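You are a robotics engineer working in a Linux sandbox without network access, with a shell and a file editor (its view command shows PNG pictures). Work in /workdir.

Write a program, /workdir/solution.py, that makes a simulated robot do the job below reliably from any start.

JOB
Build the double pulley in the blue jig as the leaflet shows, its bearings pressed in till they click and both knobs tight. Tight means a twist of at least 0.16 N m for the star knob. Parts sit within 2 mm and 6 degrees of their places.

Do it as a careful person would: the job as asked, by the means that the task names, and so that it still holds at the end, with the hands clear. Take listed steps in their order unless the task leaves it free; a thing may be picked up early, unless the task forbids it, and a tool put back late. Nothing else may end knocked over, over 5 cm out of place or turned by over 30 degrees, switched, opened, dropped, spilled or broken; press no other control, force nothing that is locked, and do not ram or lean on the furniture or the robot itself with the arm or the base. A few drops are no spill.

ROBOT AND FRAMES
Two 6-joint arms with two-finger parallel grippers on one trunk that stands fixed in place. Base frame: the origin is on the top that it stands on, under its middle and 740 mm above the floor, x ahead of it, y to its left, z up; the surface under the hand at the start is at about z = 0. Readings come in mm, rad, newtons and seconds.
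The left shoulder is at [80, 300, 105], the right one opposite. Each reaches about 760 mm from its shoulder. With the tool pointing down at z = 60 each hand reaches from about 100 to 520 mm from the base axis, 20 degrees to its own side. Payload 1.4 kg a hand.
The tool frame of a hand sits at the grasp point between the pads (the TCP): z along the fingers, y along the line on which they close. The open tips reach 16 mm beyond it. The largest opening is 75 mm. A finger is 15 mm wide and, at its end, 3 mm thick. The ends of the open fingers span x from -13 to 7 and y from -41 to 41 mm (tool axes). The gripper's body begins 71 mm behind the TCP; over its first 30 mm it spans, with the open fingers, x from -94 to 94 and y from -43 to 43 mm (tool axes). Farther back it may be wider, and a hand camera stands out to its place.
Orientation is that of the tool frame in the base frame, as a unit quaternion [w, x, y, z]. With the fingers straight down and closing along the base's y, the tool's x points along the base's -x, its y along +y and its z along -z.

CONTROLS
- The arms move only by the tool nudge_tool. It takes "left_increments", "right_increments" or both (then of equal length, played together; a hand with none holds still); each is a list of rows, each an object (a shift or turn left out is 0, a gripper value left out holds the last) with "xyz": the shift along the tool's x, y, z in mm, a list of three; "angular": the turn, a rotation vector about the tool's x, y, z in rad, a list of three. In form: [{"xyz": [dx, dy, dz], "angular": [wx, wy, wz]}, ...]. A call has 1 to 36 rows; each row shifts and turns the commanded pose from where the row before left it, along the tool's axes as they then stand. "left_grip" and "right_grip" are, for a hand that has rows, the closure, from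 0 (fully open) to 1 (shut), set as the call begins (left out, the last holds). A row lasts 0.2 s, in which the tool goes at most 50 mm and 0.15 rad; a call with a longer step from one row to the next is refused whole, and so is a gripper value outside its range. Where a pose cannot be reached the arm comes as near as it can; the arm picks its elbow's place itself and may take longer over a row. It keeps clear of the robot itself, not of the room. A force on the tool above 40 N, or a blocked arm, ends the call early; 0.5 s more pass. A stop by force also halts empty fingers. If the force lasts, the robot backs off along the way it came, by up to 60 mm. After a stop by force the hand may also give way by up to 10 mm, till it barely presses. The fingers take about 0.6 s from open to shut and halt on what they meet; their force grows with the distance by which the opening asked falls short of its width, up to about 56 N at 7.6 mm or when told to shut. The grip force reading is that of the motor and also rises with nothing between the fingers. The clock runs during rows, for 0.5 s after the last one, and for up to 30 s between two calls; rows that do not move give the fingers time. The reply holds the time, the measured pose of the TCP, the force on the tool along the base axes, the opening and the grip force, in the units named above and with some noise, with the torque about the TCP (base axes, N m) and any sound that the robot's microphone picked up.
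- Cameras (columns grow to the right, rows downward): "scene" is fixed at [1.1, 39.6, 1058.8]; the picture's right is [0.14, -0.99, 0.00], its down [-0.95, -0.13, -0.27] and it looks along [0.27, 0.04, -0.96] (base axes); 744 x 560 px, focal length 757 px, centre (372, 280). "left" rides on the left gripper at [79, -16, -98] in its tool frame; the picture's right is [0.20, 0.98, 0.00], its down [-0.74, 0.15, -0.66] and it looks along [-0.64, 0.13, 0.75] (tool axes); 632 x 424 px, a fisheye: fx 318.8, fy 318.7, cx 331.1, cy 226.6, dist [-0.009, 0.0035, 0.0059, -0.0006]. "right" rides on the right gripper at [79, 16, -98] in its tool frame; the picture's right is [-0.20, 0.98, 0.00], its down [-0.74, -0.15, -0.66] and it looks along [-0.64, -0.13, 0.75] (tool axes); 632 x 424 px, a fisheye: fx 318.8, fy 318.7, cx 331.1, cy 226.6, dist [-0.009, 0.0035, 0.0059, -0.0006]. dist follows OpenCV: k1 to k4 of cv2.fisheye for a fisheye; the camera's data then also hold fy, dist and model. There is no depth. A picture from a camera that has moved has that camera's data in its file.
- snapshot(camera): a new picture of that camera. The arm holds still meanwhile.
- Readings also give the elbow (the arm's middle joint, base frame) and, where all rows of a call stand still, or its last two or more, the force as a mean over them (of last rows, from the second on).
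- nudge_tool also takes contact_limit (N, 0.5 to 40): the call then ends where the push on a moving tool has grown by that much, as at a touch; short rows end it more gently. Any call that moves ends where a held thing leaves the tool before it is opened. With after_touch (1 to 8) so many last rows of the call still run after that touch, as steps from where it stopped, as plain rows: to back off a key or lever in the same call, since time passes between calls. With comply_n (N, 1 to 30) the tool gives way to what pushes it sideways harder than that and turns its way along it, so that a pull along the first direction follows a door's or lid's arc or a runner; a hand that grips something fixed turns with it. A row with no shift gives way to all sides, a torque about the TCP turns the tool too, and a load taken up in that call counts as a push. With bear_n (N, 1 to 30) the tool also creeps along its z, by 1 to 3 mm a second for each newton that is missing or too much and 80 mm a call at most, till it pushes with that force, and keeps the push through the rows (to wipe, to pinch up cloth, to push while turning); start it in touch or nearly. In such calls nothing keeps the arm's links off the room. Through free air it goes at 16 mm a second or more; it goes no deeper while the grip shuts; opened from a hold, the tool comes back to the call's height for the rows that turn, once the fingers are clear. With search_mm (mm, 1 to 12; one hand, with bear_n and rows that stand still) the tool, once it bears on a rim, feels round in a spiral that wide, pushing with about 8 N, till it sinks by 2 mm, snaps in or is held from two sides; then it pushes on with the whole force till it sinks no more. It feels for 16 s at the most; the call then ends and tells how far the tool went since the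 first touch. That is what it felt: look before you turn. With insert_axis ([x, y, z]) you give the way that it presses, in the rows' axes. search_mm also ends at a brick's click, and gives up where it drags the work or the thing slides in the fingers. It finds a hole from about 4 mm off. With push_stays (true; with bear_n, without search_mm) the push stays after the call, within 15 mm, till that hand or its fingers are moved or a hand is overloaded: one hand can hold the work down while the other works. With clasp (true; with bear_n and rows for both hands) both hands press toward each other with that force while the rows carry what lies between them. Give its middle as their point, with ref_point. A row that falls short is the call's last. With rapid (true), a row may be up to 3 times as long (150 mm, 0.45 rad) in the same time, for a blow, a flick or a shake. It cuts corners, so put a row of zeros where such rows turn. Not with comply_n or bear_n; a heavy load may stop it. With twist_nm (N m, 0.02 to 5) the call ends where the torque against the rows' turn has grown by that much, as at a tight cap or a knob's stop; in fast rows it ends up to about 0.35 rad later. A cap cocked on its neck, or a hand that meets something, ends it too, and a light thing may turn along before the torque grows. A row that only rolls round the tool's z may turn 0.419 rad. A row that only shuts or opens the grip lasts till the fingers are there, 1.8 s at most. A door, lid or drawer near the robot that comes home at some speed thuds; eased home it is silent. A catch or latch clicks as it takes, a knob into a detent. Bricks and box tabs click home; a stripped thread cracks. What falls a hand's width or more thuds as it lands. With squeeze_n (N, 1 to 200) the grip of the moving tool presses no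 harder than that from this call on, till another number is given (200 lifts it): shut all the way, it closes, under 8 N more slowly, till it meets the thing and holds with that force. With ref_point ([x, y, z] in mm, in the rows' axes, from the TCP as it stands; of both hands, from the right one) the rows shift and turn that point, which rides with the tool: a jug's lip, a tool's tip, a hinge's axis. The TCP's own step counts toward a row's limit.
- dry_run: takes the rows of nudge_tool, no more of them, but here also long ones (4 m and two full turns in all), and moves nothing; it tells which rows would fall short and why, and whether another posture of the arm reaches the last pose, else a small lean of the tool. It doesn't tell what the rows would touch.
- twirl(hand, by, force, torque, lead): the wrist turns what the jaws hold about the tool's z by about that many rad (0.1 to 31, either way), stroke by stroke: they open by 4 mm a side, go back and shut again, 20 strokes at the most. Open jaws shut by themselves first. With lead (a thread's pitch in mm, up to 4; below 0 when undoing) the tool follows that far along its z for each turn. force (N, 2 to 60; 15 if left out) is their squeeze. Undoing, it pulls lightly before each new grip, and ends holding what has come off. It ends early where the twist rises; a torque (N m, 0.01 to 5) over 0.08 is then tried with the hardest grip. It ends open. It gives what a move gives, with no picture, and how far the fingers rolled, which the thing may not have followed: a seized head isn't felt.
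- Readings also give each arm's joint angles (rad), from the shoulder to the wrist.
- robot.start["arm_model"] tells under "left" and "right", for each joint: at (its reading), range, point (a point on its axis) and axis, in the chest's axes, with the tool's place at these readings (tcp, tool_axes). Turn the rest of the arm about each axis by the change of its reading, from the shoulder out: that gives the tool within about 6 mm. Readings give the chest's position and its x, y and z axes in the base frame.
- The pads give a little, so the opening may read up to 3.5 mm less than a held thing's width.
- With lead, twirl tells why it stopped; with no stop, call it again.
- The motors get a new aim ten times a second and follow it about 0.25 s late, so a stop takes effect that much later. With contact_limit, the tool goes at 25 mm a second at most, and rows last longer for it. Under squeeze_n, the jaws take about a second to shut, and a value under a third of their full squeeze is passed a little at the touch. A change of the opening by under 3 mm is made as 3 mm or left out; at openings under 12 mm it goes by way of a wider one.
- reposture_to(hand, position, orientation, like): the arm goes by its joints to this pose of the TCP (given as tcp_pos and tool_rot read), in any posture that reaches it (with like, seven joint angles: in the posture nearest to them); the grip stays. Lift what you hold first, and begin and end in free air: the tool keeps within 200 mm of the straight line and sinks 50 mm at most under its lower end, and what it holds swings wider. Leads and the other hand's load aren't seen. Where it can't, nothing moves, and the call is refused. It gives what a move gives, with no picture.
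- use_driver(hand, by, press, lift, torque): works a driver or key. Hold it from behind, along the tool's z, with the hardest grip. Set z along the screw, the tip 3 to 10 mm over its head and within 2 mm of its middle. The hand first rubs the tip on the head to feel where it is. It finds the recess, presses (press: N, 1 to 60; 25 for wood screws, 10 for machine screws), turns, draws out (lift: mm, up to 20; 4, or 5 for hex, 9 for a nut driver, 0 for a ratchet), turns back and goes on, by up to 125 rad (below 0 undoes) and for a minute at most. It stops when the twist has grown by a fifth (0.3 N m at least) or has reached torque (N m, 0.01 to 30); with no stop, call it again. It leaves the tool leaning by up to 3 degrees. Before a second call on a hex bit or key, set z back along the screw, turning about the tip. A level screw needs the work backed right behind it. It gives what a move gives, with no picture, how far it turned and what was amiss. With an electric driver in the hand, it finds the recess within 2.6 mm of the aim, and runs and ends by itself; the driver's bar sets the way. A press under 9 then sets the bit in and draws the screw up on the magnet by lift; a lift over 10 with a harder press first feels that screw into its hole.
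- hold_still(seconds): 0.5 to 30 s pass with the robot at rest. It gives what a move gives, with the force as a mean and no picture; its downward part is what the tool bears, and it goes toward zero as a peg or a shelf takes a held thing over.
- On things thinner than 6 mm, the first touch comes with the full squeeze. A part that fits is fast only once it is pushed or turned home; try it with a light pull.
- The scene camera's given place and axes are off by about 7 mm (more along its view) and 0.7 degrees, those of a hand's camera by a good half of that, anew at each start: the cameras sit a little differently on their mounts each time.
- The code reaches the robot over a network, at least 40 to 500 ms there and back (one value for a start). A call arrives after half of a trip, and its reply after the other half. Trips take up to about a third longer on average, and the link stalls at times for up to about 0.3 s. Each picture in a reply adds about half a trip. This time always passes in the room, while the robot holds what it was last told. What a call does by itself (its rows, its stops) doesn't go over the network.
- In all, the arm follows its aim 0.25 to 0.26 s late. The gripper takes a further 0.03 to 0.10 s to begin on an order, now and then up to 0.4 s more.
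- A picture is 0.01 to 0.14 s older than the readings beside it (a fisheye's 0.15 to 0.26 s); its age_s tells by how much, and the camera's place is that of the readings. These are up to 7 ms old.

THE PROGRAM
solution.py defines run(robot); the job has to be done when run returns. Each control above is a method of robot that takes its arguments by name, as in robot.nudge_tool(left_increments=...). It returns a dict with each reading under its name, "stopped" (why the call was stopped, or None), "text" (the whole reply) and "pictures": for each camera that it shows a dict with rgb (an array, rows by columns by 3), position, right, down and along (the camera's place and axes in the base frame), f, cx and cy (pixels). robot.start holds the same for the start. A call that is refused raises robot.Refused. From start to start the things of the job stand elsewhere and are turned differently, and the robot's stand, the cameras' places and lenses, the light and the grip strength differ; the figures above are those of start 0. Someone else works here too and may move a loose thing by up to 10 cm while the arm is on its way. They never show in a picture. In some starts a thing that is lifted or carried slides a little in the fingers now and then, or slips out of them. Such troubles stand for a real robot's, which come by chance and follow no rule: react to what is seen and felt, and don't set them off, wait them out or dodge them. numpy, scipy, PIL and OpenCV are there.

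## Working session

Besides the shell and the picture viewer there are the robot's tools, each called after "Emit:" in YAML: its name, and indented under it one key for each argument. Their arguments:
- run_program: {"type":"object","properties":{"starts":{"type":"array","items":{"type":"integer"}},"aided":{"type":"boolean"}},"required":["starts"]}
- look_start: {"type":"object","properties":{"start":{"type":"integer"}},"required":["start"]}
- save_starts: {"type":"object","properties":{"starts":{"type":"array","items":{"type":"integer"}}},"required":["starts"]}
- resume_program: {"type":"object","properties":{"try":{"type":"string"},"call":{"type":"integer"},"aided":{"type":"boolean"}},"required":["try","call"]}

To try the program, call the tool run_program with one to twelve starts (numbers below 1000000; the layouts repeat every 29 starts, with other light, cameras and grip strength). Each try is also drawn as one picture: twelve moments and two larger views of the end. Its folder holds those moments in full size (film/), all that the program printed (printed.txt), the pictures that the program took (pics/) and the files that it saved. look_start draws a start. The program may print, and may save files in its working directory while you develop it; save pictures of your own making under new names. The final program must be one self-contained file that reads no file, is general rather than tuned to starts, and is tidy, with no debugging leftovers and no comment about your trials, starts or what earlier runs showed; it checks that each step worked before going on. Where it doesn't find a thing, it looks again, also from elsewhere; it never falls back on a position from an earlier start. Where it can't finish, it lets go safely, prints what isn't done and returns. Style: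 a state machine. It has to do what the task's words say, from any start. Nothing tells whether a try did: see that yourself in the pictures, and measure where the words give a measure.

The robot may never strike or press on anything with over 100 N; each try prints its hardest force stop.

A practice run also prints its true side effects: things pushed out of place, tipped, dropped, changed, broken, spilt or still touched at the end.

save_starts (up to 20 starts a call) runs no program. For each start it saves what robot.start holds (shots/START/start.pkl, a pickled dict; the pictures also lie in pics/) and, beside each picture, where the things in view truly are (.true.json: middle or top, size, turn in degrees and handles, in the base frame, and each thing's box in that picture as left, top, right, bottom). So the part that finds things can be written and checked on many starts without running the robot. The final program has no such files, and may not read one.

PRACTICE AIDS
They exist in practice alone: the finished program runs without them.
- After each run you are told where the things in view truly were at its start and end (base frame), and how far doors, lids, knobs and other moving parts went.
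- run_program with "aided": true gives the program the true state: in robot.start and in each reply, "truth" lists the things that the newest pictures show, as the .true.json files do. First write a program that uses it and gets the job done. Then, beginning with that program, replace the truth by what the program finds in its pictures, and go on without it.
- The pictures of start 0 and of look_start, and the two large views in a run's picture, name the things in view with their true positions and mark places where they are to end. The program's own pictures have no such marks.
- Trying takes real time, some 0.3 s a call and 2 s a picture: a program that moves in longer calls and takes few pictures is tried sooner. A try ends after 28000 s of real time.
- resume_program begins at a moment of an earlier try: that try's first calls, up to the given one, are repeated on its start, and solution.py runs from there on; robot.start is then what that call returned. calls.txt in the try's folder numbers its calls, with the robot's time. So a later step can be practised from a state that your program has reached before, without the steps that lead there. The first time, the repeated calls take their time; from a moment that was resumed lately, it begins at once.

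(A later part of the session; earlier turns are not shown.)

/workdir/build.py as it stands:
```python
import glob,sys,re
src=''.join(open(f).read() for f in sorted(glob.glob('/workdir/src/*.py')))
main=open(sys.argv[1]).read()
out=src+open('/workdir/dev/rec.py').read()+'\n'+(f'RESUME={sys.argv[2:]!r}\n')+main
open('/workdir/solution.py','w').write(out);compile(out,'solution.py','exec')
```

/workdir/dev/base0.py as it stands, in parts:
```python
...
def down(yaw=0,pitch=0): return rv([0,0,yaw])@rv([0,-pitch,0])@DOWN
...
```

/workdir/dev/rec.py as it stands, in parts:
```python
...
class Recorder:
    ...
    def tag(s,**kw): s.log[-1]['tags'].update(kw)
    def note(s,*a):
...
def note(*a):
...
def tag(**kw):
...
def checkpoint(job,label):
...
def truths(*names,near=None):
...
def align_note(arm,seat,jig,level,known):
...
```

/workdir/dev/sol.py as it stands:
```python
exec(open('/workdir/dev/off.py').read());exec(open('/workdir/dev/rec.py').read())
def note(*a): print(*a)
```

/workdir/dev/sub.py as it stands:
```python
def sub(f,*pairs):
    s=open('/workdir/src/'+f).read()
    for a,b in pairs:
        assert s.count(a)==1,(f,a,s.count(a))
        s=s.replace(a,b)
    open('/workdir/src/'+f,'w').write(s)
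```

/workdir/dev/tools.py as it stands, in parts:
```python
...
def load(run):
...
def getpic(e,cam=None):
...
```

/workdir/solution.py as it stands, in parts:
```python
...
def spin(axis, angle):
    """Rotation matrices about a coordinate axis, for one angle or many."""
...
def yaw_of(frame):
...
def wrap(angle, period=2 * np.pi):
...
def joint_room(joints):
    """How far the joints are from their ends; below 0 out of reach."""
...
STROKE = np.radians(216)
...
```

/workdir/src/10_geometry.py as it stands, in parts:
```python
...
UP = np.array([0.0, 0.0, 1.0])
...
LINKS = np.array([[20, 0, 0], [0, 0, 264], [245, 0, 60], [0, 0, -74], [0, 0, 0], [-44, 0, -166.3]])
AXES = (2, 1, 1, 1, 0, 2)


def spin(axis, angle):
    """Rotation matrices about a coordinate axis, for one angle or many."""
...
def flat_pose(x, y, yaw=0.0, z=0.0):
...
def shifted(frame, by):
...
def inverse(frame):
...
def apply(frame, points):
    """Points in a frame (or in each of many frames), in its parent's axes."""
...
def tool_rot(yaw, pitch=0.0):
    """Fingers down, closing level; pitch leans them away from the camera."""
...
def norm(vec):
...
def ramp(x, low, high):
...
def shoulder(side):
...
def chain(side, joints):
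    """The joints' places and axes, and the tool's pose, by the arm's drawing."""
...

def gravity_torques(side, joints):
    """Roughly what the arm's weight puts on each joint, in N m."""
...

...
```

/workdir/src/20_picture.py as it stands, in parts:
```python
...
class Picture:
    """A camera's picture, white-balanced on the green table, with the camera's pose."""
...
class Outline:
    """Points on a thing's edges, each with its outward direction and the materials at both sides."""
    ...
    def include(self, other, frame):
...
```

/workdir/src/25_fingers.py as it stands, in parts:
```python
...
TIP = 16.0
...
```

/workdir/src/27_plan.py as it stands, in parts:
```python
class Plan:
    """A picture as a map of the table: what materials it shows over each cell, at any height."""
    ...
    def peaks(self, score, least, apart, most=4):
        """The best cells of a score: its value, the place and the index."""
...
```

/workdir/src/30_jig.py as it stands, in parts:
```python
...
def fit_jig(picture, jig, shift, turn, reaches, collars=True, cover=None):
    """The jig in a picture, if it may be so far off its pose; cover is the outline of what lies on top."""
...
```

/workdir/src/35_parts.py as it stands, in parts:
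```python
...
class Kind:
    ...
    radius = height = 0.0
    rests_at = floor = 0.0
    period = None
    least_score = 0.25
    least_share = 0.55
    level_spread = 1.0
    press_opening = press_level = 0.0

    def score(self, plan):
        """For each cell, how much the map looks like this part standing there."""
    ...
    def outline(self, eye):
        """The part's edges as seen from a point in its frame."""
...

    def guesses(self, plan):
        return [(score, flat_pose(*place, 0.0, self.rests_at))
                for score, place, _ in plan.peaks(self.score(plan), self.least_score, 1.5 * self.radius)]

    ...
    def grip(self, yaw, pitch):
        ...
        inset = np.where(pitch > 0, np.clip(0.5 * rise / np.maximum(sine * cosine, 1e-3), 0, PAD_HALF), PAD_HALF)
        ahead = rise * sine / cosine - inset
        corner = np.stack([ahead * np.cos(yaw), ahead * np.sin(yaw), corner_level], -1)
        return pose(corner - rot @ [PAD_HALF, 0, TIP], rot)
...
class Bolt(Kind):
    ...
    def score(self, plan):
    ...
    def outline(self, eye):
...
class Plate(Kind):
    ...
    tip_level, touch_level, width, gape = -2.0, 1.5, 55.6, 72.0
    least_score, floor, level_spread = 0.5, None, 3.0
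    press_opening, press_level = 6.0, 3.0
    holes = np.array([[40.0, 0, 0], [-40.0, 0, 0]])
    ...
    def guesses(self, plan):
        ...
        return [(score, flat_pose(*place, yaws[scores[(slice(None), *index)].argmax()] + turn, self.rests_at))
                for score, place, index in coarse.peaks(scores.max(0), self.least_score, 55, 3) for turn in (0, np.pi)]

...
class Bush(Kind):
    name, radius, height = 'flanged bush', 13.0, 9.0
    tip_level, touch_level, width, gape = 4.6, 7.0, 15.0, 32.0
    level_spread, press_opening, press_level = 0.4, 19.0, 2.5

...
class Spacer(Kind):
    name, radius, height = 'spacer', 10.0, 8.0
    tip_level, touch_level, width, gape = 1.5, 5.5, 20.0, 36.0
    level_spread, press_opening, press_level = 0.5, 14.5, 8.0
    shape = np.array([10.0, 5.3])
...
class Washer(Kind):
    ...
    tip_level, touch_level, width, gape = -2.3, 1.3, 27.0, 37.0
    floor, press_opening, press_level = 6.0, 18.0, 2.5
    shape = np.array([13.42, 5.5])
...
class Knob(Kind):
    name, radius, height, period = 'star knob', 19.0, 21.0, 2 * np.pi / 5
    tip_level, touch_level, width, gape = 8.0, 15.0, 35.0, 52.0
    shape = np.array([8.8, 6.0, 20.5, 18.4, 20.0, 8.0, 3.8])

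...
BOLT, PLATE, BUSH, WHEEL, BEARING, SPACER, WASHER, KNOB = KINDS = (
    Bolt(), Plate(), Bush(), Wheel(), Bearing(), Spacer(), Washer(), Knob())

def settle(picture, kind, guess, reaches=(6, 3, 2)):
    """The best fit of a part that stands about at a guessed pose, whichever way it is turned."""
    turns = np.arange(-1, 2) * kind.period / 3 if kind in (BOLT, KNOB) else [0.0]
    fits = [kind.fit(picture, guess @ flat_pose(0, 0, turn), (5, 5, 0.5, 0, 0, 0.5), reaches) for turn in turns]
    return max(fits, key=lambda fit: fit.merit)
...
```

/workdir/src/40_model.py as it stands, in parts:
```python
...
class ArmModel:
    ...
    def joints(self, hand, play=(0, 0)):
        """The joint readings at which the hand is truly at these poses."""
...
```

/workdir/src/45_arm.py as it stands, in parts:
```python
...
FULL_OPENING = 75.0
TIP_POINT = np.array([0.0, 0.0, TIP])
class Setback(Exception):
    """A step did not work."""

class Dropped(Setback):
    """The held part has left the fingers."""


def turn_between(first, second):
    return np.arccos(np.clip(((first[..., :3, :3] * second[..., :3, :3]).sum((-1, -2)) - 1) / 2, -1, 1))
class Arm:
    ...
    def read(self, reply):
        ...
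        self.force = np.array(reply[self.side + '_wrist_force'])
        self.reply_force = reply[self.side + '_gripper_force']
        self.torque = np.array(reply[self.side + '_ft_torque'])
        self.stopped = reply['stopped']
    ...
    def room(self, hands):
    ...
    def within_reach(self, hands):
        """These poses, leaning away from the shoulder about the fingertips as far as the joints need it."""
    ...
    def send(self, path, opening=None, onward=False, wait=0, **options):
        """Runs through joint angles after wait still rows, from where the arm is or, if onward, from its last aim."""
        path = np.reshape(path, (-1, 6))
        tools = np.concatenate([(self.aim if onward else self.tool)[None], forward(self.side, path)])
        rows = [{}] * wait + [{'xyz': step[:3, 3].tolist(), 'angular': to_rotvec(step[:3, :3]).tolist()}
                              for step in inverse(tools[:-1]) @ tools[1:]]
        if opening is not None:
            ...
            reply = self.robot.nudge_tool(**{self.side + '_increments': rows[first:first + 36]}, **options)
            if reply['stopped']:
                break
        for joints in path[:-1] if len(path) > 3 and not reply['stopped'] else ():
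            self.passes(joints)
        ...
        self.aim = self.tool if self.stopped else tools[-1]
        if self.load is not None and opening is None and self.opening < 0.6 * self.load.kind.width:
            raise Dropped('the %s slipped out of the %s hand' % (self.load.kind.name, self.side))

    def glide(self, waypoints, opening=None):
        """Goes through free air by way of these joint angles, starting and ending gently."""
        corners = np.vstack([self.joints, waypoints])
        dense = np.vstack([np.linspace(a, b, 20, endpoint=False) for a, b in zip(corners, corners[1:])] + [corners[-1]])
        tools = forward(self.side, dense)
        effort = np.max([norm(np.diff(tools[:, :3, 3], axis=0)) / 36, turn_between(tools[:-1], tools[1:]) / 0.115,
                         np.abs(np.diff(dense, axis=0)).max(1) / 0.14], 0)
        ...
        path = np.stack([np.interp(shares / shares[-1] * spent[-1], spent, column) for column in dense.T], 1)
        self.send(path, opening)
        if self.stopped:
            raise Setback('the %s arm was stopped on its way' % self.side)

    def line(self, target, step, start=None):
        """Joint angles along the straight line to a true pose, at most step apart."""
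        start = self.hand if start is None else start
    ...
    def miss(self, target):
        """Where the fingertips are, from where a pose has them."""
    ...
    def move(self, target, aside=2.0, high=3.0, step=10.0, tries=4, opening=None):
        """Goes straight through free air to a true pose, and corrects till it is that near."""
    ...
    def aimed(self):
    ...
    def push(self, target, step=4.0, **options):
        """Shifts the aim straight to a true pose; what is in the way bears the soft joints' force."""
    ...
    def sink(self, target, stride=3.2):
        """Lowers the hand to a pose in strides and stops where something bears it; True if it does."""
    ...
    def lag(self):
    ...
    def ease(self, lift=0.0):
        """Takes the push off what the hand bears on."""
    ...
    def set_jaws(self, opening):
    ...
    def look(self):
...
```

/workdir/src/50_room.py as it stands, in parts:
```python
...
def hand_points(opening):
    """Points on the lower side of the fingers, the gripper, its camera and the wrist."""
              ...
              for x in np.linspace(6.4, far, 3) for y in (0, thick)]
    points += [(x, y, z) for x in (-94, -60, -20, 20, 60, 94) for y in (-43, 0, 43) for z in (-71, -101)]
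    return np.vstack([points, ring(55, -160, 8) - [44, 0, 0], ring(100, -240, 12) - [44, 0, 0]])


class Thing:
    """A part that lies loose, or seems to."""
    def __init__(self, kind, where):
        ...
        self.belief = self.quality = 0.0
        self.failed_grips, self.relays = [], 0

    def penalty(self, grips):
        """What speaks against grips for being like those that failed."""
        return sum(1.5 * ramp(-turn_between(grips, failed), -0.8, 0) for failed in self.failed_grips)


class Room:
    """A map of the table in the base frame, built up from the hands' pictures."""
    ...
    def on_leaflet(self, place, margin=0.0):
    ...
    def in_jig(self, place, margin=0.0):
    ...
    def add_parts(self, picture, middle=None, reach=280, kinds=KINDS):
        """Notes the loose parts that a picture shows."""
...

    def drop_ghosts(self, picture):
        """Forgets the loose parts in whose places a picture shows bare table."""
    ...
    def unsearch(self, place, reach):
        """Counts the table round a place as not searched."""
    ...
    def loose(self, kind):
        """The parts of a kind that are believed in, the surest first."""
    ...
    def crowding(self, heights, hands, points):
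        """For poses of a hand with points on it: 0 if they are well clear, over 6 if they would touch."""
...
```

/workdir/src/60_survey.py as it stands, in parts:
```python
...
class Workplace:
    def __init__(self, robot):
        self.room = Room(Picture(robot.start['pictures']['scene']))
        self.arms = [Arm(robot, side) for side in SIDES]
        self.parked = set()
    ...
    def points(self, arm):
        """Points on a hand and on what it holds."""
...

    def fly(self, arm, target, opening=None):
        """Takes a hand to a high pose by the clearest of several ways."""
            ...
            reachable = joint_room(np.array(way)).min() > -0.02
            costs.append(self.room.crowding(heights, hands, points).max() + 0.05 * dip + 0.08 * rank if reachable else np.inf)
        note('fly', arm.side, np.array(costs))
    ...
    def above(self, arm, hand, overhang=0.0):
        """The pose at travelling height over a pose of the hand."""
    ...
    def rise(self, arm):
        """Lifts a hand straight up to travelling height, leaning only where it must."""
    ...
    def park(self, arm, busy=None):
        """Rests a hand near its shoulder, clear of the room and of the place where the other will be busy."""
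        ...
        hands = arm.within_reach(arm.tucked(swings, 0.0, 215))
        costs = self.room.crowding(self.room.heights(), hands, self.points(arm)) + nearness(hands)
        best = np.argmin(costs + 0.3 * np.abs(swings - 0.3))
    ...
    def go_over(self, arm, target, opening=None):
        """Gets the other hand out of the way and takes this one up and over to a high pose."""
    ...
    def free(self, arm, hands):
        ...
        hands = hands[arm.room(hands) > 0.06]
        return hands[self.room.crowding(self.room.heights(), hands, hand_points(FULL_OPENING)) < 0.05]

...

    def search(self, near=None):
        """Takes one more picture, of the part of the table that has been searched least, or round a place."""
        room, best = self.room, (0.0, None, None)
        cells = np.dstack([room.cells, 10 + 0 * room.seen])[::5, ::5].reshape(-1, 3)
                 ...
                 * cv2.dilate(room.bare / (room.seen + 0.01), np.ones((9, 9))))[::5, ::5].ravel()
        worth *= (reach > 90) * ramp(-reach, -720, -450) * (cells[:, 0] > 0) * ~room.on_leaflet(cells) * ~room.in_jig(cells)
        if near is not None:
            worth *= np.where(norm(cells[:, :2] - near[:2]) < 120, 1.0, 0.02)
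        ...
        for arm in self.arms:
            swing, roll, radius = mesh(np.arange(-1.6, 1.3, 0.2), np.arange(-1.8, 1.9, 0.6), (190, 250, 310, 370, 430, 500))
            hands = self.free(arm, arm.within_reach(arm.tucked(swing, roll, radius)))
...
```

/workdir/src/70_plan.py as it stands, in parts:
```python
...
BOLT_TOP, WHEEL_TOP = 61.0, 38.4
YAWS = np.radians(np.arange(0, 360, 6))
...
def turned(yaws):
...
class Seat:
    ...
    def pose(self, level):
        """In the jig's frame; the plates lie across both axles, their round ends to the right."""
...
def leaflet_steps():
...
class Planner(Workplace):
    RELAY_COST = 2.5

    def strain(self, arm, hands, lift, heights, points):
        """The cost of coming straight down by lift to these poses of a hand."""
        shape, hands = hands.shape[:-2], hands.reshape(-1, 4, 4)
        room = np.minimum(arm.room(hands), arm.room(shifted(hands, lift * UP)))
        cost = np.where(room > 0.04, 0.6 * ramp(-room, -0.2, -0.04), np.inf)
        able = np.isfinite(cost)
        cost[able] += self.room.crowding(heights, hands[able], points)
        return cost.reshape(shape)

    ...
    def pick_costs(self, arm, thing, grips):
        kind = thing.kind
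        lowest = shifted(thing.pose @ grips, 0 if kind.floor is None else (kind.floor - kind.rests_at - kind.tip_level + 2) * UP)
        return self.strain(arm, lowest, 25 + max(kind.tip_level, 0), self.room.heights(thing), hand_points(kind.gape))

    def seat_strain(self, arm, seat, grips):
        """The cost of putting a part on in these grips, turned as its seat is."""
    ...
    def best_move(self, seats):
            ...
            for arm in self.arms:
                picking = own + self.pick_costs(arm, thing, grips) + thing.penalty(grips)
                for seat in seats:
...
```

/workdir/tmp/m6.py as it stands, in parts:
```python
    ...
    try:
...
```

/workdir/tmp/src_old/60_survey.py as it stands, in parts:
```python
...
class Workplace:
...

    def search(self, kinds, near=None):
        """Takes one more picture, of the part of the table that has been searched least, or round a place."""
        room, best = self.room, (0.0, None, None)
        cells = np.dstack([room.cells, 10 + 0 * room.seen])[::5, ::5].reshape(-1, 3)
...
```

```bash
cd /workdir && cat > tmp/sc.py <<'E'
exec(open('/workdir/dev/sol.py').read())
import time,collections
R=collections.defaultdict(list)
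for d in sorted(glob.glob('runs/019_*')+glob.glob('runs/017_*')):
    L=load(d[5:]);p=Picture(getpic(L[0],'scene'));T=L[0]['reply']['truth'];t0=time.time()
    plan=Plan(p,Room.LOW,Room.HIGH,2.0)
    for k in KINDS:
        G=[(s,g[:2,3]) for s,g in k.guesses(plan)] if k is PLATE else [(s,q) for s,q,_ in plan.peaks(k.score(plan),.1,1.5*k.radius,10)]
        for t in T:
            if t['name']==k.name:
                m=[(i,s,norm(g-t['centre'][:2])) for i,(s,g) in enumerate(G) if norm(g-t['centre'][:2])<30]
                R[k.name].append(m[0] if m else (-1,0,0))
print(time.time()-t0)
for k,v in R.items():
    v=np.array(v);print(k,len(v),'rank',np.bincount(v[:,0].astype(int)+1),'score',np.percentile(v[v[:,0]>=0,1],[5,25,50]),'off',v[:,2].max())
E
python3 tmp/sc.py; grep -h -B1 '>> seated' runs/019_start49/notes.txt runs/019_start50/notes.txt| grep press | cut -c1-100; grep -h 'jig \[' runs/019_*/notes.txt | grep -v leaflet | awk -F']' '{print $3+0}' | sort -n | head -20 | tr '\n' ' '
```

```text
1.516810655593872
axle bolt 44 rank [11 21  6  6] score [0.38 0.5  0.75] off 25.96150997149434
side plate 44 rank [13 18  0 13] score [0.68 0.72 0.88] off 26.30589287593181
flanged bush 44 rank [ 7 20 16  0  0  0  0  0  0  1] score [0.41 0.93 0.97] off 24.0
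pulley wheel 44 rank [ 4 22 14  0  2  0  0  0  2] score [0.49 0.76 0.96] off 24.08318915758459
ball bearing 44 rank [15 17 12] score [0.3  0.67 0.73] off 23.08679276123039
spacer 44 rank [ 3 20 16  2  3] score [0.6  0.8  0.84] off 24.041630560342615
washer 44 rank [ 2 22 20] score [0.64 0.78 0.91] off 22.0
star knob 44 rank [ 2 22 17  2  1] score [0.2  0.28 0.4 ] off 23.021728866442675
[300 373s 465] press 7.0 [ 0.75  0.78 -1.91] [ 2.  -3.3 14. ]
[343 425s 539] press 10.5 [-2.18  0.69 -1.42] [ 1.  -0.8 15.5]
15 15 16 17 18 18 18 18 19 20 20 22 23 25 26 28 32 33 33 34 
```

```bash
cd /workdir && cp -r src tmp/src_019 && python3 - <<'E'
exec(open('dev/sub.py').read())
sub('10_geometry.py',("""AXES = (2, 1, 1, 1, 0, 2)
""","""AXES = (2, 1, 1, 1, 0, 2)
HAND_BALLS = np.array([[-24, 0, -16, 42], [-39, 0, -90, 70], [83, 0, -120, 20], [0, 38, -90, 33], [0, -38, -90, 33],
                       [10, 0, -130, 46]])
"""),("""def gravity_torques(""","""def body_gap(side, joints):
    \"\"\"How far a hand keeps from the robot's post, its foot and both upper arms.\"\"\"
    places, _, tool = chain(side, joints)
    centres, other, gaps = apply(tool, HAND_BALLS[:, :3]), shoulder(side) * [1, -1, 0], []
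    for start, end, radius in (([-43, 0, 0], [-43, 0, 900], 26), ([9, -300, 8], [9, 300, 8], 48),
                               (other, other + 370 * UP, 56), (places[..., 1:2, :], places[..., 2:3, :], 56)):
        span = np.subtract(end, start)
        share = np.clip(((centres - start) * span).sum(-1) / norm(span) ** 2, 0, 1)
        gaps.append((norm(centres - start - share[..., None] * span) - radius - HAND_BALLS[:, 3]).min(-1))
    return np.nan_to_num(np.min(gaps, 0))


def gravity_torques("""))
sub('35_parts.py',("""    rests_at = floor = 0.0
""","""    rests_at = off_centre = 0.0
"""),("""    level_spread = 1.0
""",""),("def guesses(self, plan):\n        return [(score, flat_pose(*place, 0.0","def guesses(self, plan, most=4):\n        return [(score, flat_pose(*place, 0.0"),
("1.5 * self.radius)]","1.5 * self.radius, most)]"),
("ahead = rise * sine / cosine - inset\n","ahead = rise * sine / cosine - inset - self.off_centre\n"),
("least_score, floor, level_spread = 0.5, None, 3.0\n    press_opening, press_level = 6.0, 3.0","least_score, press_opening, press_level = 0.5, 6.0, 3.0"),
("    def guesses(self, plan):\n        coarse","    def guesses(self, plan, most=3):\n        coarse"),("self.least_score, 55, 3)","self.least_score, 55, most)"),
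("level_spread, press_opening, press_level = 0.4, 19.0, 2.5","press_opening, press_level = 19.0, 2.5"),
("= 4.6, 7.0, 15.0, 32.0","= 4.8, 7.2, 15.0, 32.0"),
("level_spread, press_opening, press_level = 0.5, 14.5, 8.0","press_opening, press_level = 14.5, 8.0"),
("= 1.5, 5.5, 20.0, 36.0","= 2.0, 5.5, 20.0, 36.0"),
("floor, press_opening, press_level = 6.0, 18.0, 2.5","press_opening, press_level = 18.0, 2.5"),
("= 8.0, 15.0, 35.0, 52.0\n","= 5.0, 15.0, 35.0, 52.0\n    off_centre = 2.5\n"),
("def settle(picture, kind, guess, reaches=(6, 3, 2)):","def settle(picture, kind, guess, reaches, level_spread=0.5):"),
("(5, 5, 0.5, 0, 0, 0.5), reaches)","(5, 5, level_spread, 0, 0, 0.5), reaches)"))
sub('45_arm.py',("""        path = np.reshape(path, (-1, 6))
""","""        path = np.reshape(path, (-1, 6))
        if not np.isfinite(path).all():
            raise Setback('out of the %s arm\\'s reach' % self.side)
"""),("""            if reply['stopped']:
                break
        for joints""","""            if reply['stopped'] or 'would meet' in reply['text']:
                break
        for joints"""),("""        if self.load is not None and opening is None and self.opening < 0.6 * self.load.kind.width:
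            raise Dropped('the %s slipped out of the %s hand' % (self.load.kind.name, self.side))
""","""        if self.load is not None and opening is None and not self.holds():
            raise Setback('the %s slipped out of the %s hand' % (self.load.kind.name, self.side))
        if 'would meet' in reply['text']:
            raise Setback('the robot\\'s own body is in the %s arm\\'s way' % self.side)

    def holds(self):
        return self.load is not None and self.opening > 0.6 * self.load.kind.width
"""),("""class Dropped(Setback):
    \"\"\"The held part has left the fingers.\"\"\"


""",""),("""        corners = np.vstack([self.joints, waypoints])
""","""        corners = np.vstack([self.joints, waypoints])
        if not np.isfinite(corners).all():
            raise Setback('out of the %s arm\\'s reach' % self.side)
"""),("""        self.send(path, opening)
        if self.stopped:
""","""        self.send(path, opening)
        if not self.stopped and norm(self.tool[:3, 3] - self.aim[:3, 3]) > 14:
            note('glide off', self.tool[:3, 3] - self.aim[:3, 3])
            self.send(np.linspace(self.joints, path[-1], 4)[1:])
        if self.stopped:
"""),("        self.reply_force = reply[self.side + '_gripper_force']\n",""))
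sub('50_room.py',("""for y in (-43, 0, 43) for z in (-71, -101)]
""","""for y in (-43, 0, 43) for z in (-71, -101)]
    points += [(0, y, -90) for y in (-70, 70)]
"""),("""        self.failed_grips, self.relays = [], 0

    def penalty(self, grips):
        \"\"\"What speaks against grips for being like those that failed.\"\"\"
        return sum(1.5 * ramp(-turn_between(grips, failed), -0.8, 0) for failed in self.failed_grips)
""","""        self.relays = 0
"""),("""    def drop_ghosts(""","""    def hints(self, overview, kinds):
        \"\"\"The places at which the fixed camera seems to show parts of these kinds that are not known yet.\"\"\"
        plan = Plan(overview, self.LOW, self.HIGH, 2.0)
        return [guess[:2, 3] for kind in kinds for _, guess in kind.guesses(plan, 6)
                if all(norm(thing.pose[:2, 3] - guess[:2, 3]) > 40 for thing in self.loose(kind))]

    def drop_ghosts("""))
sub('60_survey.py',("""        self.room = Room(Picture(robot.start['pictures']['scene']))
""","""        self.robot, self.room = robot, Room(Picture(robot.start['pictures']['scene']))
"""),("""    def fly(self""","""    def crowding(self, arm, hands, heights, points):
        \"\"\"For poses of a hand: 0 if they are well clear of the room and the robot, over 6 if they would touch.\"\"\"
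        gap = body_gap(arm.side, arm.model.joints(hands))
        return self.room.crowding(heights, hands, points) + 7 * ramp(-gap, -12, 6) + 0.8 * ramp(-gap, -35, -10)

    def fly(self"""),("self.room.crowding(heights, hands, points).max()","self.crowding(arm, hands, heights, points).max()"),
("self.room.crowding(self.room.heights(), hands, self.points(arm))","self.crowding(arm, hands, self.room.heights(), self.points(arm))"),
("self.room.crowding(self.room.heights(), hands, hand_points(FULL_OPENING)) < 0.05","self.crowding(arm, hands, self.room.heights(), hand_points(FULL_OPENING)) < 0.09"),
("""    def search(self, near=None):
        \"\"\"Takes one more picture, of the part of the table that has been searched least, or round a place.\"\"\"
""","""    def search(self, kinds, near=None):
        \"\"\"Takes one more picture: where parts of these kinds may be, round a place, or where the table is least searched.\"\"\"
"""),("""ramp(-reach, -720, -450) * (cells[:, 0] > 0) * ~room.on_leaflet(cells) * ~room.in_jig(cells)
""","""ramp(-reach, -850, -450) * (cells[:, 0] > 0) * ~room.on_leaflet(cells) * ~room.in_jig(cells)
        for hint in room.hints(Picture(self.robot.snapshot(camera='scene')['pictures']['scene']), kinds):
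            worth *= np.where(norm(cells[:, :2] - hint) < 40, 40.0, 1.0)
"""),("(190, 250, 310, 370, 430, 500)","(190, 250, 310, 370, 430, 500, 560)"))
sub('70_plan.py',("""    RELAY_COST = 2.5

""","""    RELAY_COST = 2.5

    def __init__(self, robot):
        super().__init__(robot)
        self.failed_grips = []

"""),("""        cost[able] += self.room.crowding(heights, hands[able], points)
""","""        cost[able] += np.maximum(self.crowding(arm, hands[able], heights, points),
                                 self.crowding(arm, shifted(hands[able], lift * UP), heights, points))
"""),("""        kind = thing.kind
        lowest = shifted(thing.pose @ grips, 0 if kind.floor is None else (kind.floor - kind.rests_at - kind.tip_level + 2) * UP)
        return self.strain(arm, lowest, 25 + max(kind.tip_level, 0), self.room.heights(thing), hand_points(kind.gape))
""","""        \"\"\"The cost of taking a part up in these grips; those like one that has failed there cost more.\"\"\"
        hands, kind = thing.pose @ grips, thing.kind
        cost = self.strain(arm, hands, 40 + max(kind.tip_level, 0), self.room.heights(thing), hand_points(kind.gape))
        for side, failed in self.failed_grips:
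            if side == arm.side:
                cost += 1.5 * ramp(-turn_between(hands, failed), -0.8, 0) * (norm(hands[..., :3, 3] - failed[:3, 3]) < 25)
        return cost
"""),(" + thing.penalty(grips)",""))
E
cat > src/75_hands.py <<'E'
# ----------------------------------------------------------------------------
# Taking parts up, putting them on, and pressing.
# ----------------------------------------------------------------------------

class Hands(Planner):
    def come_down(self, arm, target):
        """From above to a pose a little over the work."""
        lifts = np.linspace(max(arm.hand[2, 3] - target[2, 3], 0), 0, 5)[1:]
        arm.glide(arm.model.joints(arm.within_reach(shifted(target, lifts[:, None] * UP))))

    def look_at(self, picture, thing, reaches, level_spread):
        """Sets a loose part's pose by a picture; False if it isn't there."""
        fit = settle(picture, thing.kind, thing.pose, reaches, level_spread)
        tag(fit=fit.local, kind=thing.kind.name, cam=picture.pose)
        note('look_at', thing.kind.name, fit.share, fit.pose[:3, 3] - thing.pose[:3, 3])
        if fit.share >= thing.kind.least_share:
            thing.pose = fit.pose
        return fit.share >= thing.kind.least_share

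    def look_in_hand(self, arm, picture, spread):
        """Sets the held part's pose by a picture. It is expected within spread, but may have slid along the pads."""
        kind, hand = arm.load.kind, arm.hand
        part = hand @ arm.load.pose
        axes = np.stack([np.cross(hand[:3, 1], part[:3, 2]), hand[:3, 1], part[:3, 2]], 1)
        pivot = pose(apply(part, kind.touch_level * UP), Rotation.from_matrix(axes).as_matrix())
        fit = kind.fit(picture, part, spread, (10, 5, 2, 2), pivot)
        slid = kind.fit(picture, part, np.maximum(spread, (5, 0, 5, 0, 0.25, 0.15)), (14, 8, 4, 2, 2), pivot)
        note('in hand', fit.share, fit.merit, fit.x[:3], np.degrees(fit.x[3:]), '|', slid.merit, slid.x[:3], np.degrees(slid.x[3:]), arm.opening, truths(kind.name, near=apply(hand, TIP_POINT)))
        if slid.merit > max(1.25 * fit.merit + 0.08, 0.45):
            note('SLID')
            fit = slid
        tag(fit=fit.local, kind=kind.name, hand=hand, cam=picture.pose, opening=arm.opening)
        if fit.share > 0.3:
            arm.load.pose = inverse(hand) @ fit.pose

    def see_jig(self, picture):
        """The jig's pose as a picture from close by has it; once on, the upper plate counts as a part of it."""
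        jig, cover = self.room.jig, Outline()
        for plate in [thing.pose for thing in self.room.built if thing.kind is PLATE][1:]:
            cover.include(PLATE.outline(apply(inverse(plate), picture.pose[:3, 3])), inverse(jig) @ plate)
        fit = fit_jig(picture, jig, 2.0, 0.006, (8, 4), False, cover)
        tag(jig=fit.local)
        note('jig', fit.sides, fit.good.sum(), fit.x[:3], np.degrees(fit.x[3:]))
        return fit.pose

    def take(self, arm, thing, grip):
        """Grips a part that the open hand hovers over and has just looked at."""
        kind, target = thing.kind, thing.pose @ grip
        arm.move(shifted(target, 16 * UP), 1.5)
        if arm.sink(target, 5.5) and arm.miss(target)[2] > 4:
            raise Setback('the fingers met something over the ' + kind.name)
        arm.move(target, 1.6, 1.0, tries=2)
        note('grasp off', arm.miss(target), truths(kind.name, near=thing.pose[:3, 3]))
        arm.set_jaws(0)
        note('gripped', arm.opening)
        if not -3.5 < arm.opening - kind.width < 2.0:
            trouble = 'the grip on the %s is %.0f mm wide' % (kind.name, arm.opening)
            arm.set_jaws(kind.gape)
            raise Setback(trouble)
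        self.room.things.remove(thing)
        thing.pose = inverse(arm.hand) @ thing.pose
        thing.pose[1, 3] = 0
        arm.load = thing
        self.look_in_hand(arm, arm.look(), (2.5, 0.5, 1.0, 0.01, 0.01, 0.1))

    def let_go(self, arm):
        """Opens the fingers a little and draws the hand back up."""
        arm.load = None
        arm.ease()
        arm.set_jaws(min(arm.opening + 12, FULL_OPENING))
        self.rise(arm)

    def bring_over(self, arm, seat, turn):
        """Carries the held part to just over its seat and looks; returns the jig's pose as seen from there."""
        over = self.room.jig @ seat.pose(seat.catches[0] + 8) @ turned(turn) @ inverse(arm.load.pose)
        self.go_over(arm, self.above(arm, shifted(over, 5 * UP), max(seat.kind.tip_level, 0)))
        self.come_down(arm, over)
        picture = arm.look()
        self.look_in_hand(arm, picture, (0.5, 0.3, 1.5, 0.005, 0.02, 0.02))
        return self.see_jig(picture)

    def set_down(self, arm, spot):
        """Lays the held part on the table."""
        thing, hand = arm.load, spot @ inverse(arm.load.pose)
        self.go_over(arm, self.above(arm, hand, max(thing.kind.tip_level, 0)))
        self.come_down(arm, shifted(hand, 12 * UP))
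        arm.sink(shifted(hand, -8 * UP))
        thing.pose, thing.quality, thing.belief, thing.relays = spot, 0.3, 3.0, thing.relays + 1
        self.room.things.append(thing)
        self.let_go(arm)

    def height_over_seat(self, arm, seat):
        """How far above its seat the hand's camera shows the part on its axle; None if it doesn't show it."""
        picture, kind = arm.look(), seat.kind
        part = self.see_jig(picture) @ seat.pose(seat.level)
        turns = np.arange(3) * kind.period / 3 if kind is KNOB else [0.0]
        fit = max((kind.fit(picture, shifted(part, lift * UP) @ turned(turn), (0.6, 0.6, 5, 0, 0, 0.5 if kind is KNOB else 0.05), (6, 3, 2))
                   for turn in turns for lift in (0, 7)), key=lambda fit: fit.merit)
        tag(fit=fit.local, kind=kind.name, cam=picture.pose)
        note('SEATED?', seat.name, fit.share, fit.pose[:3, 3] - part[:3, 3], truths(kind.name, near=part[:3, 3]))
        return fit.pose[2, 3] - part[2, 3] if fit.share > 0.3 else None

    def face_seat(self, seat, opening, avoid):
        """Brings a hand over a seat, upright; its turn is unlike those to avoid, and is added to them.

        Returns the arm, and the hand's pose in the jig's frame with the fingertips on the seated part."""
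        hands = self.room.jig @ seat.pose(seat.level + seat.kind.press_level + TIP) @ pose(rot=tool_rot(YAWS))
        heights = self.room.heights(open_axles=seat.axles)
        costs = np.array([self.strain(arm, hands, 35, heights, hand_points(opening)) + 0.05 * turn_between(hands, arm.hand)
                          + 0.3 * (arm.side in self.parked) + norm(hands[0, :2, 3] - shoulder(arm.side)[:2]) / 200
                          for arm in self.arms]) + sum(np.cos(YAWS - yaw) ** 2 for yaw in avoid)
        index, choice = np.unravel_index(costs.argmin(), costs.shape)
        avoid.append(YAWS[choice])
        self.go_over(self.arms[index], self.above(self.arms[index], hands[choice]), opening)
        return self.arms[index], inverse(self.room.jig) @ hands[choice]

    def press(self, seat, force, avoid):
        """Presses a part down with the fingertips at both sides of its bolt, up to a force or a click.

        Returns the arm that did it, and how far above its seat the part was felt."""
        arm, local = self.face_seat(seat, seat.kind.press_opening, avoid)
        clear = (BOLT_TOP + 5 - seat.level - seat.kind.press_level) * UP
        self.come_down(arm, shifted(self.room.jig @ local, clear + 2 * UP))
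        hand = self.see_jig(arm.look()) @ local
        arm.move(shifted(hand, clear), 1.0)
        if not arm.sink(shifted(hand, 9 * UP), 6.0):
            arm.move(shifted(hand, 8 * UP), 0.9, tries=3)
        unloaded, clicks = arm.force[2], arm.clicks
        for _ in range(18):
            arm.push(shifted(hand, arm.aimed[2, 3] * UP - hand[2, 3] * UP - 3.5 * UP))
            note('press', arm.miss(hand), arm.lag(), arm.force - [0, 0, unloaded])
            if arm.stopped or arm.clicks > clicks or (arm.force[2] - unloaded > force and arm.lag() > 2.4):
                break
        felt = arm.miss(hand)[2] + 0.1 * arm.lag()
        arm.ease(3.0)
        self.rise(arm)
        return arm, felt


class Fitter:
    """A hand that slides the part it holds down into its seat."""

    TRIALS = ((0, 0), (1.7, 0), (-1.7, 0), (0, 1.7), (0, -1.7), (2, 2), (-2, -2), (2, -2), (-2, 2), (3.4, 0), (-3.4, 0),
              (0, 3.4), (0, -3.4))

    def __init__(self, hands, arm, seat):
        """Brings the part over its seat, with the turn that suits the hand best."""
        self.hands, self.arm, self.seat = hands, arm, seat
        grips = turned(seat.turns) @ inverse(arm.load.pose)
        costs = hands.seat_strain(arm, seat, grips) + 0.05 * turn_between(hands.room.jig @ seat.pose(0) @ grips, arm.hand)
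        if not np.isfinite(costs.min()):
            raise Setback('the %s hand does not reach the seat in this grip' % arm.side)
        turn = seat.turns[costs.argmin()]
        self.axle = hands.bring_over(arm, seat, turn) @ seat.pose(0) @ turned(turn)
        self.offset = np.zeros(3)

    def hand_at(self, level):
        return shifted(self.axle @ pose(level * UP) @ inverse(self.arm.load.pose), self.offset)

    def level(self):
        return self.arm.miss(self.hand_at(0))[2]

    def get_past(self, catch):
        """Lowers the part past a level at which it can catch, trying round about; False if it won't go."""
        arm, middle = self.arm, self.offset
        if self.level() > catch + 12 and arm.sink(self.hand_at(catch + 5), 6.0):
            return False
        for trial in self.TRIALS:
            self.offset = middle + arm.hand[:3, :2] @ trial * [1, 1, 0]
            arm.push(self.hand_at(catch + 3.5))
            arm.move(self.hand_at(catch + 3.5), 0.8, 1.5, tries=5)
            aligned = arm.miss(self.hand_at(catch + 3.5))
            align_note(arm, self.seat, self.axle @ inverse(self.seat.pose(0)), catch + 3.5, aligned + self.offset)
            arm.sink(self.hand_at(catch - 8.5))
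            note('peck', trial, aligned, self.level() - catch, arm.lag(), truths(self.seat.kind.name, near=apply(arm.hand, TIP_POINT)))
            if self.level() < catch - 4.2:
                return True
            arm.push(self.hand_at(catch + 4.5))
            self.hands.look_in_hand(arm, arm.look(), (0.5, 0.3, 1.0, 0.005, 0.05, 0.02))
        self.offset = middle
        return False

    def lower(self):
        """Lowers the part along its bolt as far as it will go."""
        seat = self.seat
        if all(self.get_past(catch) for catch in seat.catches[1:]):
            stop = WHEEL_TOP - BEARING.tip_level if seat.kind is BEARING else seat.level
            if self.level() < stop + 8 or not self.arm.sink(self.hand_at(stop + 4), 6.0):
                self.arm.sink(self.hand_at(stop - 1))
            note('down', self.level() - stop, self.arm.lag(), self.arm.force)


E
cat > src/80_job.py <<'E'
# ----------------------------------------------------------------------------
# The job, as a state machine: each state does its step and returns the next.
# ----------------------------------------------------------------------------

class Job:
    MOST_SETBACKS = 25
    MOST_ATTEMPTS = 50
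    MOST_PRESSES = 4
    MOST_TURNS = 10
    SEATED_WITHIN = 3.0

    def __init__(self, robot):
        self.robot, self.hands = robot, Hands(robot)
        self.room = self.hands.room
        self.steps = leaflet_steps()
        self.move = self.fitter = self.winder = self.lost_at = None
        self.after_setback = self.survey
        self.on_axle = False
        self.presses = []
        self.setbacks = self.attempts = self.clicks_before = 0

    def run(self, state=None):
        state = state or self.survey
        while state is not None:
            try:
                note('>>', state.__name__)
                state = state()
            except (Setback, ValueError, self.robot.Refused) as trouble:
                print('Setback:', trouble)
                note('SETBACK', trouble, _tb.format_exc() if isinstance(trouble, ValueError) else '')
                self.setbacks += 1
                state = self.recover if self.setbacks <= self.MOST_SETBACKS else self.give_up

    def clicks(self):
        return sum(arm.clicks for arm in self.hands.arms)

    def survey(self):
        self.hands.survey()
        self.after_setback = self.choose
        for _ in range(10):
            missing = [kind for kind in KINDS if len(self.room.loose(kind)) < 2]
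            if missing:
                self.hands.search(missing)
        return self.choose

    def choose(self):
        """Settles on the next seat, and on the part, the hand and the grip for it."""
        self.steps = [seats for seats in self.steps if seats]
        self.after_setback, self.on_axle, self.presses = self.choose, False, []
        self.attempts += 1
        if not self.steps:
            return self.finish
        if self.attempts > self.MOST_ATTEMPTS:
            return self.give_up
        checkpoint(self, 'choose')
        self.move = move = self.hands.best_move(self.steps[0])
        if move is None:
            return self.search
        note('DO', move.seat.name, move.arm.side, move.cost, move.relay, move.thing.pose[:2, 3], 'pitch', np.arccos(-move.grip[2, 2]))
        return self.approach

    def search(self):
        self.hands.search([self.steps[0][0].kind], self.lost_at)
        return self.choose

    def lose(self, place):
        """A part isn't where it was: it has to be looked for round there."""
        self.lost_at = place
        self.room.unsearch(place, 130)

    def approach(self):
        """Goes over the part and looks whether it and its neighbours are still there."""
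        hands, arm, thing, grip = self.hands, self.move.arm, self.move.thing, self.move.grip
        planned = hands.pick_costs(arm, thing, grip)
        hands.failed_grips.append((arm.side, thing.pose @ grip))
        hands.go_over(arm, hands.above(arm, thing.pose @ grip), thing.kind.gape)
        picture = arm.look()
        if hands.look_at(picture, thing, (12, 6, 3, 2), 0.5):
            thing.quality = 1.0
            hands.failed_grips.pop()
        else:
            self.room.things.remove(thing)
            self.lose(thing.pose[:3, 3])
        self.room.drop_ghosts(picture)
        self.room.add_parts(picture, thing.pose[:3, 3], 140)
        if thing not in self.room.things or hands.pick_costs(arm, thing, grip) > planned + 1.2:
            return self.choose
        return self.grip

    def grip(self):
        hands, arm, thing, grip = self.hands, self.move.arm, self.move.thing, self.move.grip
        hands.failed_grips.append((arm.side, thing.pose @ grip))
        hands.come_down(arm, shifted(thing.pose @ grip, 20 * UP))
        if not hands.look_at(arm.look(), thing, (6, 3, 2), 3.0):
            raise Setback('the %s does not show under the hand' % thing.kind.name)
        hands.take(arm, thing, grip)
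        hands.failed_grips.pop()
        self.clicks_before = self.clicks()
        return self.relay if self.move.relay else self.start_thread if thing.kind is KNOB else self.put_on

    def relay(self):
        """Lays the held part where it can be taken in a better grip."""
        self.hands.set_down(self.move.arm, self.hands.free_spot(self.move.arm, self.move.seat))
        return self.choose

    def put_on(self):
        self.fitter = Fitter(self.hands, self.move.arm, self.move.seat)
        if not self.fitter.get_past(self.move.seat.catches[0]):
            raise Setback('the %s does not go on' % self.move.seat.name)
        self.on_axle, self.after_setback = True, self.check
        return self.lower

    def lower(self):
        self.fitter.lower()
        self.hands.let_go(self.move.arm)
        return self.check

    def check(self):
        """Looks whether the part lies in its seat; where that isn't plain, the fingertips feel for it."""
        seat = self.move.seat
        height = self.hands.height_over_seat(self.move.arm, seat)
        if height is None and not (self.on_axle and seat.kind.press_opening):
            return self.look_again
        self.on_axle, self.after_setback = True, self.check
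        if seat.kind is KNOB:
            return self.wind
        return self.seated if seat.kind is not BEARING and height is not None and height < self.SEATED_WITHIN else self.press

    def look_again(self):
        """Looks at the seat from another side; if it stays empty, the part is lost."""
        if len(self.presses) >= 2:
            return self.choose
        self.move.arm, _ = self.hands.face_seat(self.move.seat, FULL_OPENING, self.presses)
        return self.check

    def press(self):
        """Presses a bearing till it clicks, or nudges another part down."""
        seat = self.move.seat
        if len(self.presses) >= self.MOST_PRESSES:
            return self.give_up
        force = (30 if seat.kind is BEARING else 9) + 2 * len(self.presses)
        self.move.arm, felt = self.hands.press(seat, force, self.presses)
        note('felt', felt)
        if seat.kind is BEARING and self.clicks() == self.clicks_before:
            return self.press
        return self.seated if felt < self.SEATED_WITHIN else self.check

    def start_thread(self):
        self.winder = Winder(self.hands, self.move.arm, self.move.seat)
        self.winder.start_thread()
        self.on_axle, self.after_setback = True, self.take_hold
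        return self.wind

    def take_hold(self):
        """Brings the hand back to the knob on its bolt."""
        self.winder.take_hold()
        return self.wind

    def wind(self):
        winder = self.winder
        if winder.strokes > 3 * self.MOST_TURNS:
            return self.give_up
        winder.go_back()
        if winder.strokes % 4 == 1:
            winder.compare(self.hands.height_over_seat(winder.arm, winder.seat))
        return self.tighten if winder.wind() else self.wind

    def tighten(self):
        if not self.winder.tighten():
            return self.wind
        self.hands.let_go(self.winder.arm)
        height = self.hands.height_over_seat(self.winder.arm, self.winder.seat)
        if height is not None and height > self.SEATED_WITHIN + 1:
            raise Setback('the %s is stiff before it is down' % self.winder.seat.name)
        return self.seated

    def seated(self):
        seat = self.move.seat
        self.room.built.append(Thing(seat.kind, self.room.jig @ seat.pose(seat.level)))
        self.steps[0].remove(seat)
        self.lost_at, self.attempts = None, 0
        return self.choose

    def recover(self):
        """Gets the hands clear after a setback. A part on its axle is let go; any other is kept and laid down."""
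        for arm in self.hands.arms:
            if arm.load is not None and not arm.holds():
                place = apply(arm.hand, TIP_POINT)
                note('DROP', arm.load.kind.name, place, truths(arm.load.kind.name))
                self.lose(place)
                if self.room.in_jig(place, 10) and arm.load.kind is not KNOB:
                    self.after_setback = self.check
            if arm.holds() and not self.on_axle:
                self.hands.rise(arm)
            elif arm.load is not None or arm.side not in self.hands.parked:
                self.hands.let_go(arm)
        return self.relay if any(arm.holds() for arm in self.hands.arms) else self.after_setback

    def give_up(self):
        """Lays down what the hands hold, draws them back, and tells what isn't done."""
        for arm in self.hands.arms:
            for step in (self.lay_down, self.hands.let_go, self.hands.park):
                try:
                    step(arm)
                except (Setback, ValueError, self.robot.Refused) as trouble:
                    print('Setback:', trouble)
        print('Not done:', ', '.join(seat.name for seats in self.steps for seat in seats)[:70])

    def lay_down(self, arm):
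        if arm.holds() and not self.on_axle:
            self.hands.set_down(arm, self.hands.free_spot(arm, self.move.seat))

    def finish(self):
        self.after_setback = self.finish
        for arm in self.hands.arms:
            self.hands.park(arm)
        print('Done.')
E
```

```text
(no output)
```

```bash
cd /workdir && cat > src/77_knob.py <<'E'
# ----------------------------------------------------------------------------
# Screwing a knob on.
# ----------------------------------------------------------------------------

class Winder:
    """A hand that turns a knob on its bolt. Turns count clockwise from where the wrist's roll ends."""

    THREAD_PITCH = 1.5
    TIGHT_TWIST = 0.4
    REGRIP_OPENING = 52.0

    def __init__(self, hands, arm, seat):
        """Brings the held knob over its bolt."""
        self.hands, self.arm, self.seat = hands, arm, seat
        joints = arm.model.joints(hands.room.jig @ seat.pose(BOLT_TOP) @ turned(YAWS) @ inverse(arm.load.pose))
        self.first = YAWS[np.where(joint_room(joints) > 0.06, joints[:, 5], -np.inf).argmax()]
        self.axle = hands.bring_over(arm, seat, self.first) @ seat.pose(0) @ turned(self.first)
        self.grip = inverse(arm.load.pose)
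        turns = np.arange(0, STROKE + 0.01, YAWS[1])
        able = np.cumprod(arm.room(self.hand_at(BOLT_TOP + 0 * turns, turns)) > 0.03).sum()
        self.stroke = np.floor((able - 0.5) * YAWS[1] / KNOB.period) * KNOB.period
        if self.stroke <= 0:
            raise Setback('the wrist cannot turn the ' + seat.name)
        self.level, self.turn, self.drag = BOLT_TOP, 0.0, []
        self.to_go = self.last_seen = BOLT_TOP - seat.level

    def hand_at(self, level, turn):
        return self.axle @ pose(np.asarray(level)[..., None] * UP, spin(2, -turn)) @ self.grip

    def swing(self, end, step, opening=None, **options):
        """Turns the hand about the axle; forward, it follows the thread."""
        arm, start = self.arm, self.turn
        turns = np.linspace(start, end, max(int(np.ceil(abs(end - start) / step)), 1) + 1)[1:]
        lead = self.THREAD_PITCH / (2 * np.pi) * (end > start)
        path = arm.model.joints(self.hand_at(self.level - lead * (turns - start), turns), (0, np.sign(start - end)))
        arm.send(path, opening, True, 0 if opening is None else 3, rapid=step > 0.12, **options)
        if arm.stopped:
            end = wrap(-yaw_of(inverse(self.axle) @ arm.hand @ inverse(self.grip)) - self.stroke / 2) + self.stroke / 2
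        self.turn, self.level, self.to_go = end, self.level - lead * (end - start), self.to_go - lead * (end - start)

    def set_on(self):
        """Sets the knob on the bolt's end."""
        arm = self.arm
        arm.move(self.hand_at(BOLT_TOP + 3.5, 0), 0.7, 1.5, tries=6)
        align_note(arm, self.seat, self.axle @ inverse(self.seat.pose(0)), BOLT_TOP + 3.5, arm.miss(self.hand_at(BOLT_TOP + 3.5, 0)))
        arm.sink(self.hand_at(BOLT_TOP - 9, 0))
        note('knob down', arm.miss(self.hand_at(BOLT_TOP, 0)), arm.force, arm.lag())
        self.level = BOLT_TOP + arm.miss(self.hand_at(BOLT_TOP, 0))[2]

    def catch_thread(self):
        """Turns the knob by a stroke under a light push."""
        arm = self.arm
        self.level -= 4
        self.swing(self.stroke, 0.16, twist_nm=0.3)
        self.level += arm.lag()
        arm.push(self.hand_at(self.level, self.turn))
        arm.load = None
        note('knob started', np.degrees([self.stroke, self.turn]), self.level, arm.force, truths(KNOB.name, near=apply(arm.hand, TIP_POINT)))

    def take_hold(self, seen):
        """Comes back to the knob, which has been seen at this pose from its seat, and grips it."""
        arm, hands = self.arm, self.hands
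        self.to_go = self.last_seen = np.clip(seen[2, 3], 0, BOLT_TOP - self.seat.level)
        self.level, self.turn = self.seat.level + self.to_go, (self.first - yaw_of(seen)) % KNOB.period
        hands.go_over(arm, hands.above(arm, self.hand_at(self.level + 20, self.turn), 10), self.REGRIP_OPENING)
        hands.come_down(arm, self.hand_at(self.level + 20, self.turn))
        self.axle = hands.see_jig(arm.look()) @ self.seat.pose(0) @ turned(self.first)
        arm.move(self.hand_at(self.level, self.turn), 1.0, 1.5)
        arm.set_jaws(0)

    def go_back(self):
        """Lets the knob go and turns back by whole lobes."""
        self.swing(self.turn - np.floor(self.turn / KNOB.period + 0.03) * KNOB.period, 0.38, self.REGRIP_OPENING)

    def check_progress(self):
        """Now and then, looks whether the knob has gone down by as much as it has been turned."""
        if self.to_go < -3:
            raise Setback('the %s does not get tight' % self.seat.name)
        if self.last_seen - self.to_go > 4:
            seen, self.last_seen = self.hands.see_on_axle(self.arm, self.seat), self.to_go
            if seen is not None and seen[2, 3] > self.to_go + 3:
                raise Setback('the %s does not go down its thread' % self.seat.name)

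    def wind(self):
        """Turns the knob by a stroke, slowly when near its seat; True if the twist rose."""
        arm, near = self.arm, self.to_go < 2.2
        self.swing(self.stroke, 0.11 if near else 0.24, 0.0, twist_nm=0.15 if near else 0.25)
        note('stroke', np.degrees(self.turn), self.to_go, arm.miss(self.hand_at(self.level, self.turn)), arm.torque, arm.force, arm.opening, bool(arm.stopped))
        if abs(arm.opening - KNOB.width) > 4:
            raise Setback('the %s is not between the fingers' % self.seat.name)
        if not arm.stopped and not near:
            self.drag.append(arm.torque[2])
        return bool(arm.stopped) or self.twist() > 0.15

    def twist(self):
        """The twist on the knob, beyond the drag of the joints."""
        return self.arm.torque[2] - np.median(self.drag or [0.1])

    def tighten(self):
        """Turns on in small steps; True once the knob is tight."""
        if self.turn > self.stroke - 0.4:
            self.arm.push(self.arm.hand)
            self.swing(self.turn - KNOB.period, 0.38, self.REGRIP_OPENING)
            self.arm.set_jaws(0)
        for step in range(16):
            self.swing(self.turn + 0.045, 0.11)
            note('  more', np.degrees(self.turn), self.arm.torque, self.twist())
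            if self.twist() > self.TIGHT_TWIST:
                self.arm.push(self.arm.hand)
                return True
            if self.turn > self.stroke or (step >= 4 and self.twist() < 0.1):
                break
        return False


E
python3 - <<'E'
exec(open('dev/sub.py').read())
sub('75_hands.py',("""    def height_over_seat(self, arm, seat):
        \"\"\"How far above its seat the hand's camera shows the part on its axle; None if it doesn't show it.\"\"\"""","""    def see_on_axle(self, arm, seat):
        \"\"\"The part's pose from its seat, if the hand's camera shows it on its axle; else None.\"\"\""""),
("return fit.pose[2, 3] - part[2, 3] if fit.share > 0.3 else None","return inverse(part) @ fit.pose if fit.share > 0.3 else None"),
("shifted(hand, arm.aimed[2, 3] * UP - hand[2, 3] * UP - 3.5 * UP)","shifted(hand, (arm.aimed[2, 3] - hand[2, 3] - 3.5) * UP)"))
s=open('src/80_job.py').read()
a=s.index("    def check(self):");b=s.index("    def look_again")
s=s[:a]+'''    def check(self):
        """Looks whether the part lies in its seat; where that isn't plain, the fingertips feel for it."""
        seat = self.move.seat
        self.seen = self.hands.see_on_axle(self.move.arm, seat)
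        if self.seen is None:
            return self.press if self.on_axle and seat.kind.press_opening else self.look_again
        self.on_axle, self.after_setback = True, self.check
        if seat.kind is KNOB:
            return self.take_hold
        return self.seated if seat.kind is not BEARING and self.seen[2, 3] < self.SEATED_WITHIN else self.press

'''+s[b:]
a=s.index("    def start_thread(self):");b=s.index("    def seated")
s=s[:a]+'''    def start_thread(self):
        self.winder = Winder(self.hands, self.move.arm, self.move.seat)
        self.winder.set_on()
        self.on_axle, self.after_setback = True, self.check
        self.winder.catch_thread()
        return self.wind

    def take_hold(self):
        """Brings the hand back to a knob that is on its bolt but not yet tight."""
        self.presses = []
        self.winder.take_hold(self.seen)
        if self.winder.to_go > 6.5:
            self.winder.catch_thread()
        return self.wind

    def wind(self):
        self.strokes += 1
        if self.strokes > self.MOST_STROKES:
            return self.give_up
        self.winder.go_back()
        self.winder.check_progress()
        return self.tighten if self.winder.wind() else self.wind

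    def tighten(self):
        if not self.winder.tighten():
            return self.wind
        self.hands.let_go(self.winder.arm)
        seen = self.hands.see_on_axle(self.winder.arm, self.move.seat)
        if seen is not None and seen[2, 3] > self.SEATED_WITHIN + 1:
            raise Setback('the %s is stiff before it is down' % self.move.seat.name)
        return self.seated

'''+s[b:]
s=s.replace("MOST_TURNS = 10","MOST_STROKES = 70").replace("self.move = self.fitter = self.winder = self.lost_at = None","self.move = self.fitter = self.winder = self.seen = self.lost_at = None").replace("self.setbacks = self.attempts = self.clicks_before = 0","self.setbacks = self.attempts = self.strokes = self.clicks_before = 0").replace("self.lost_at, self.attempts = None, 0","self.lost_at, self.attempts, self.strokes = None, 0, 0")
open('src/80_job.py','w').write(s)
E
python3 build.py tmp/m6.py && python3 -m pyflakes solution.py 2>/dev/null | head
```

```text
(no output)
```

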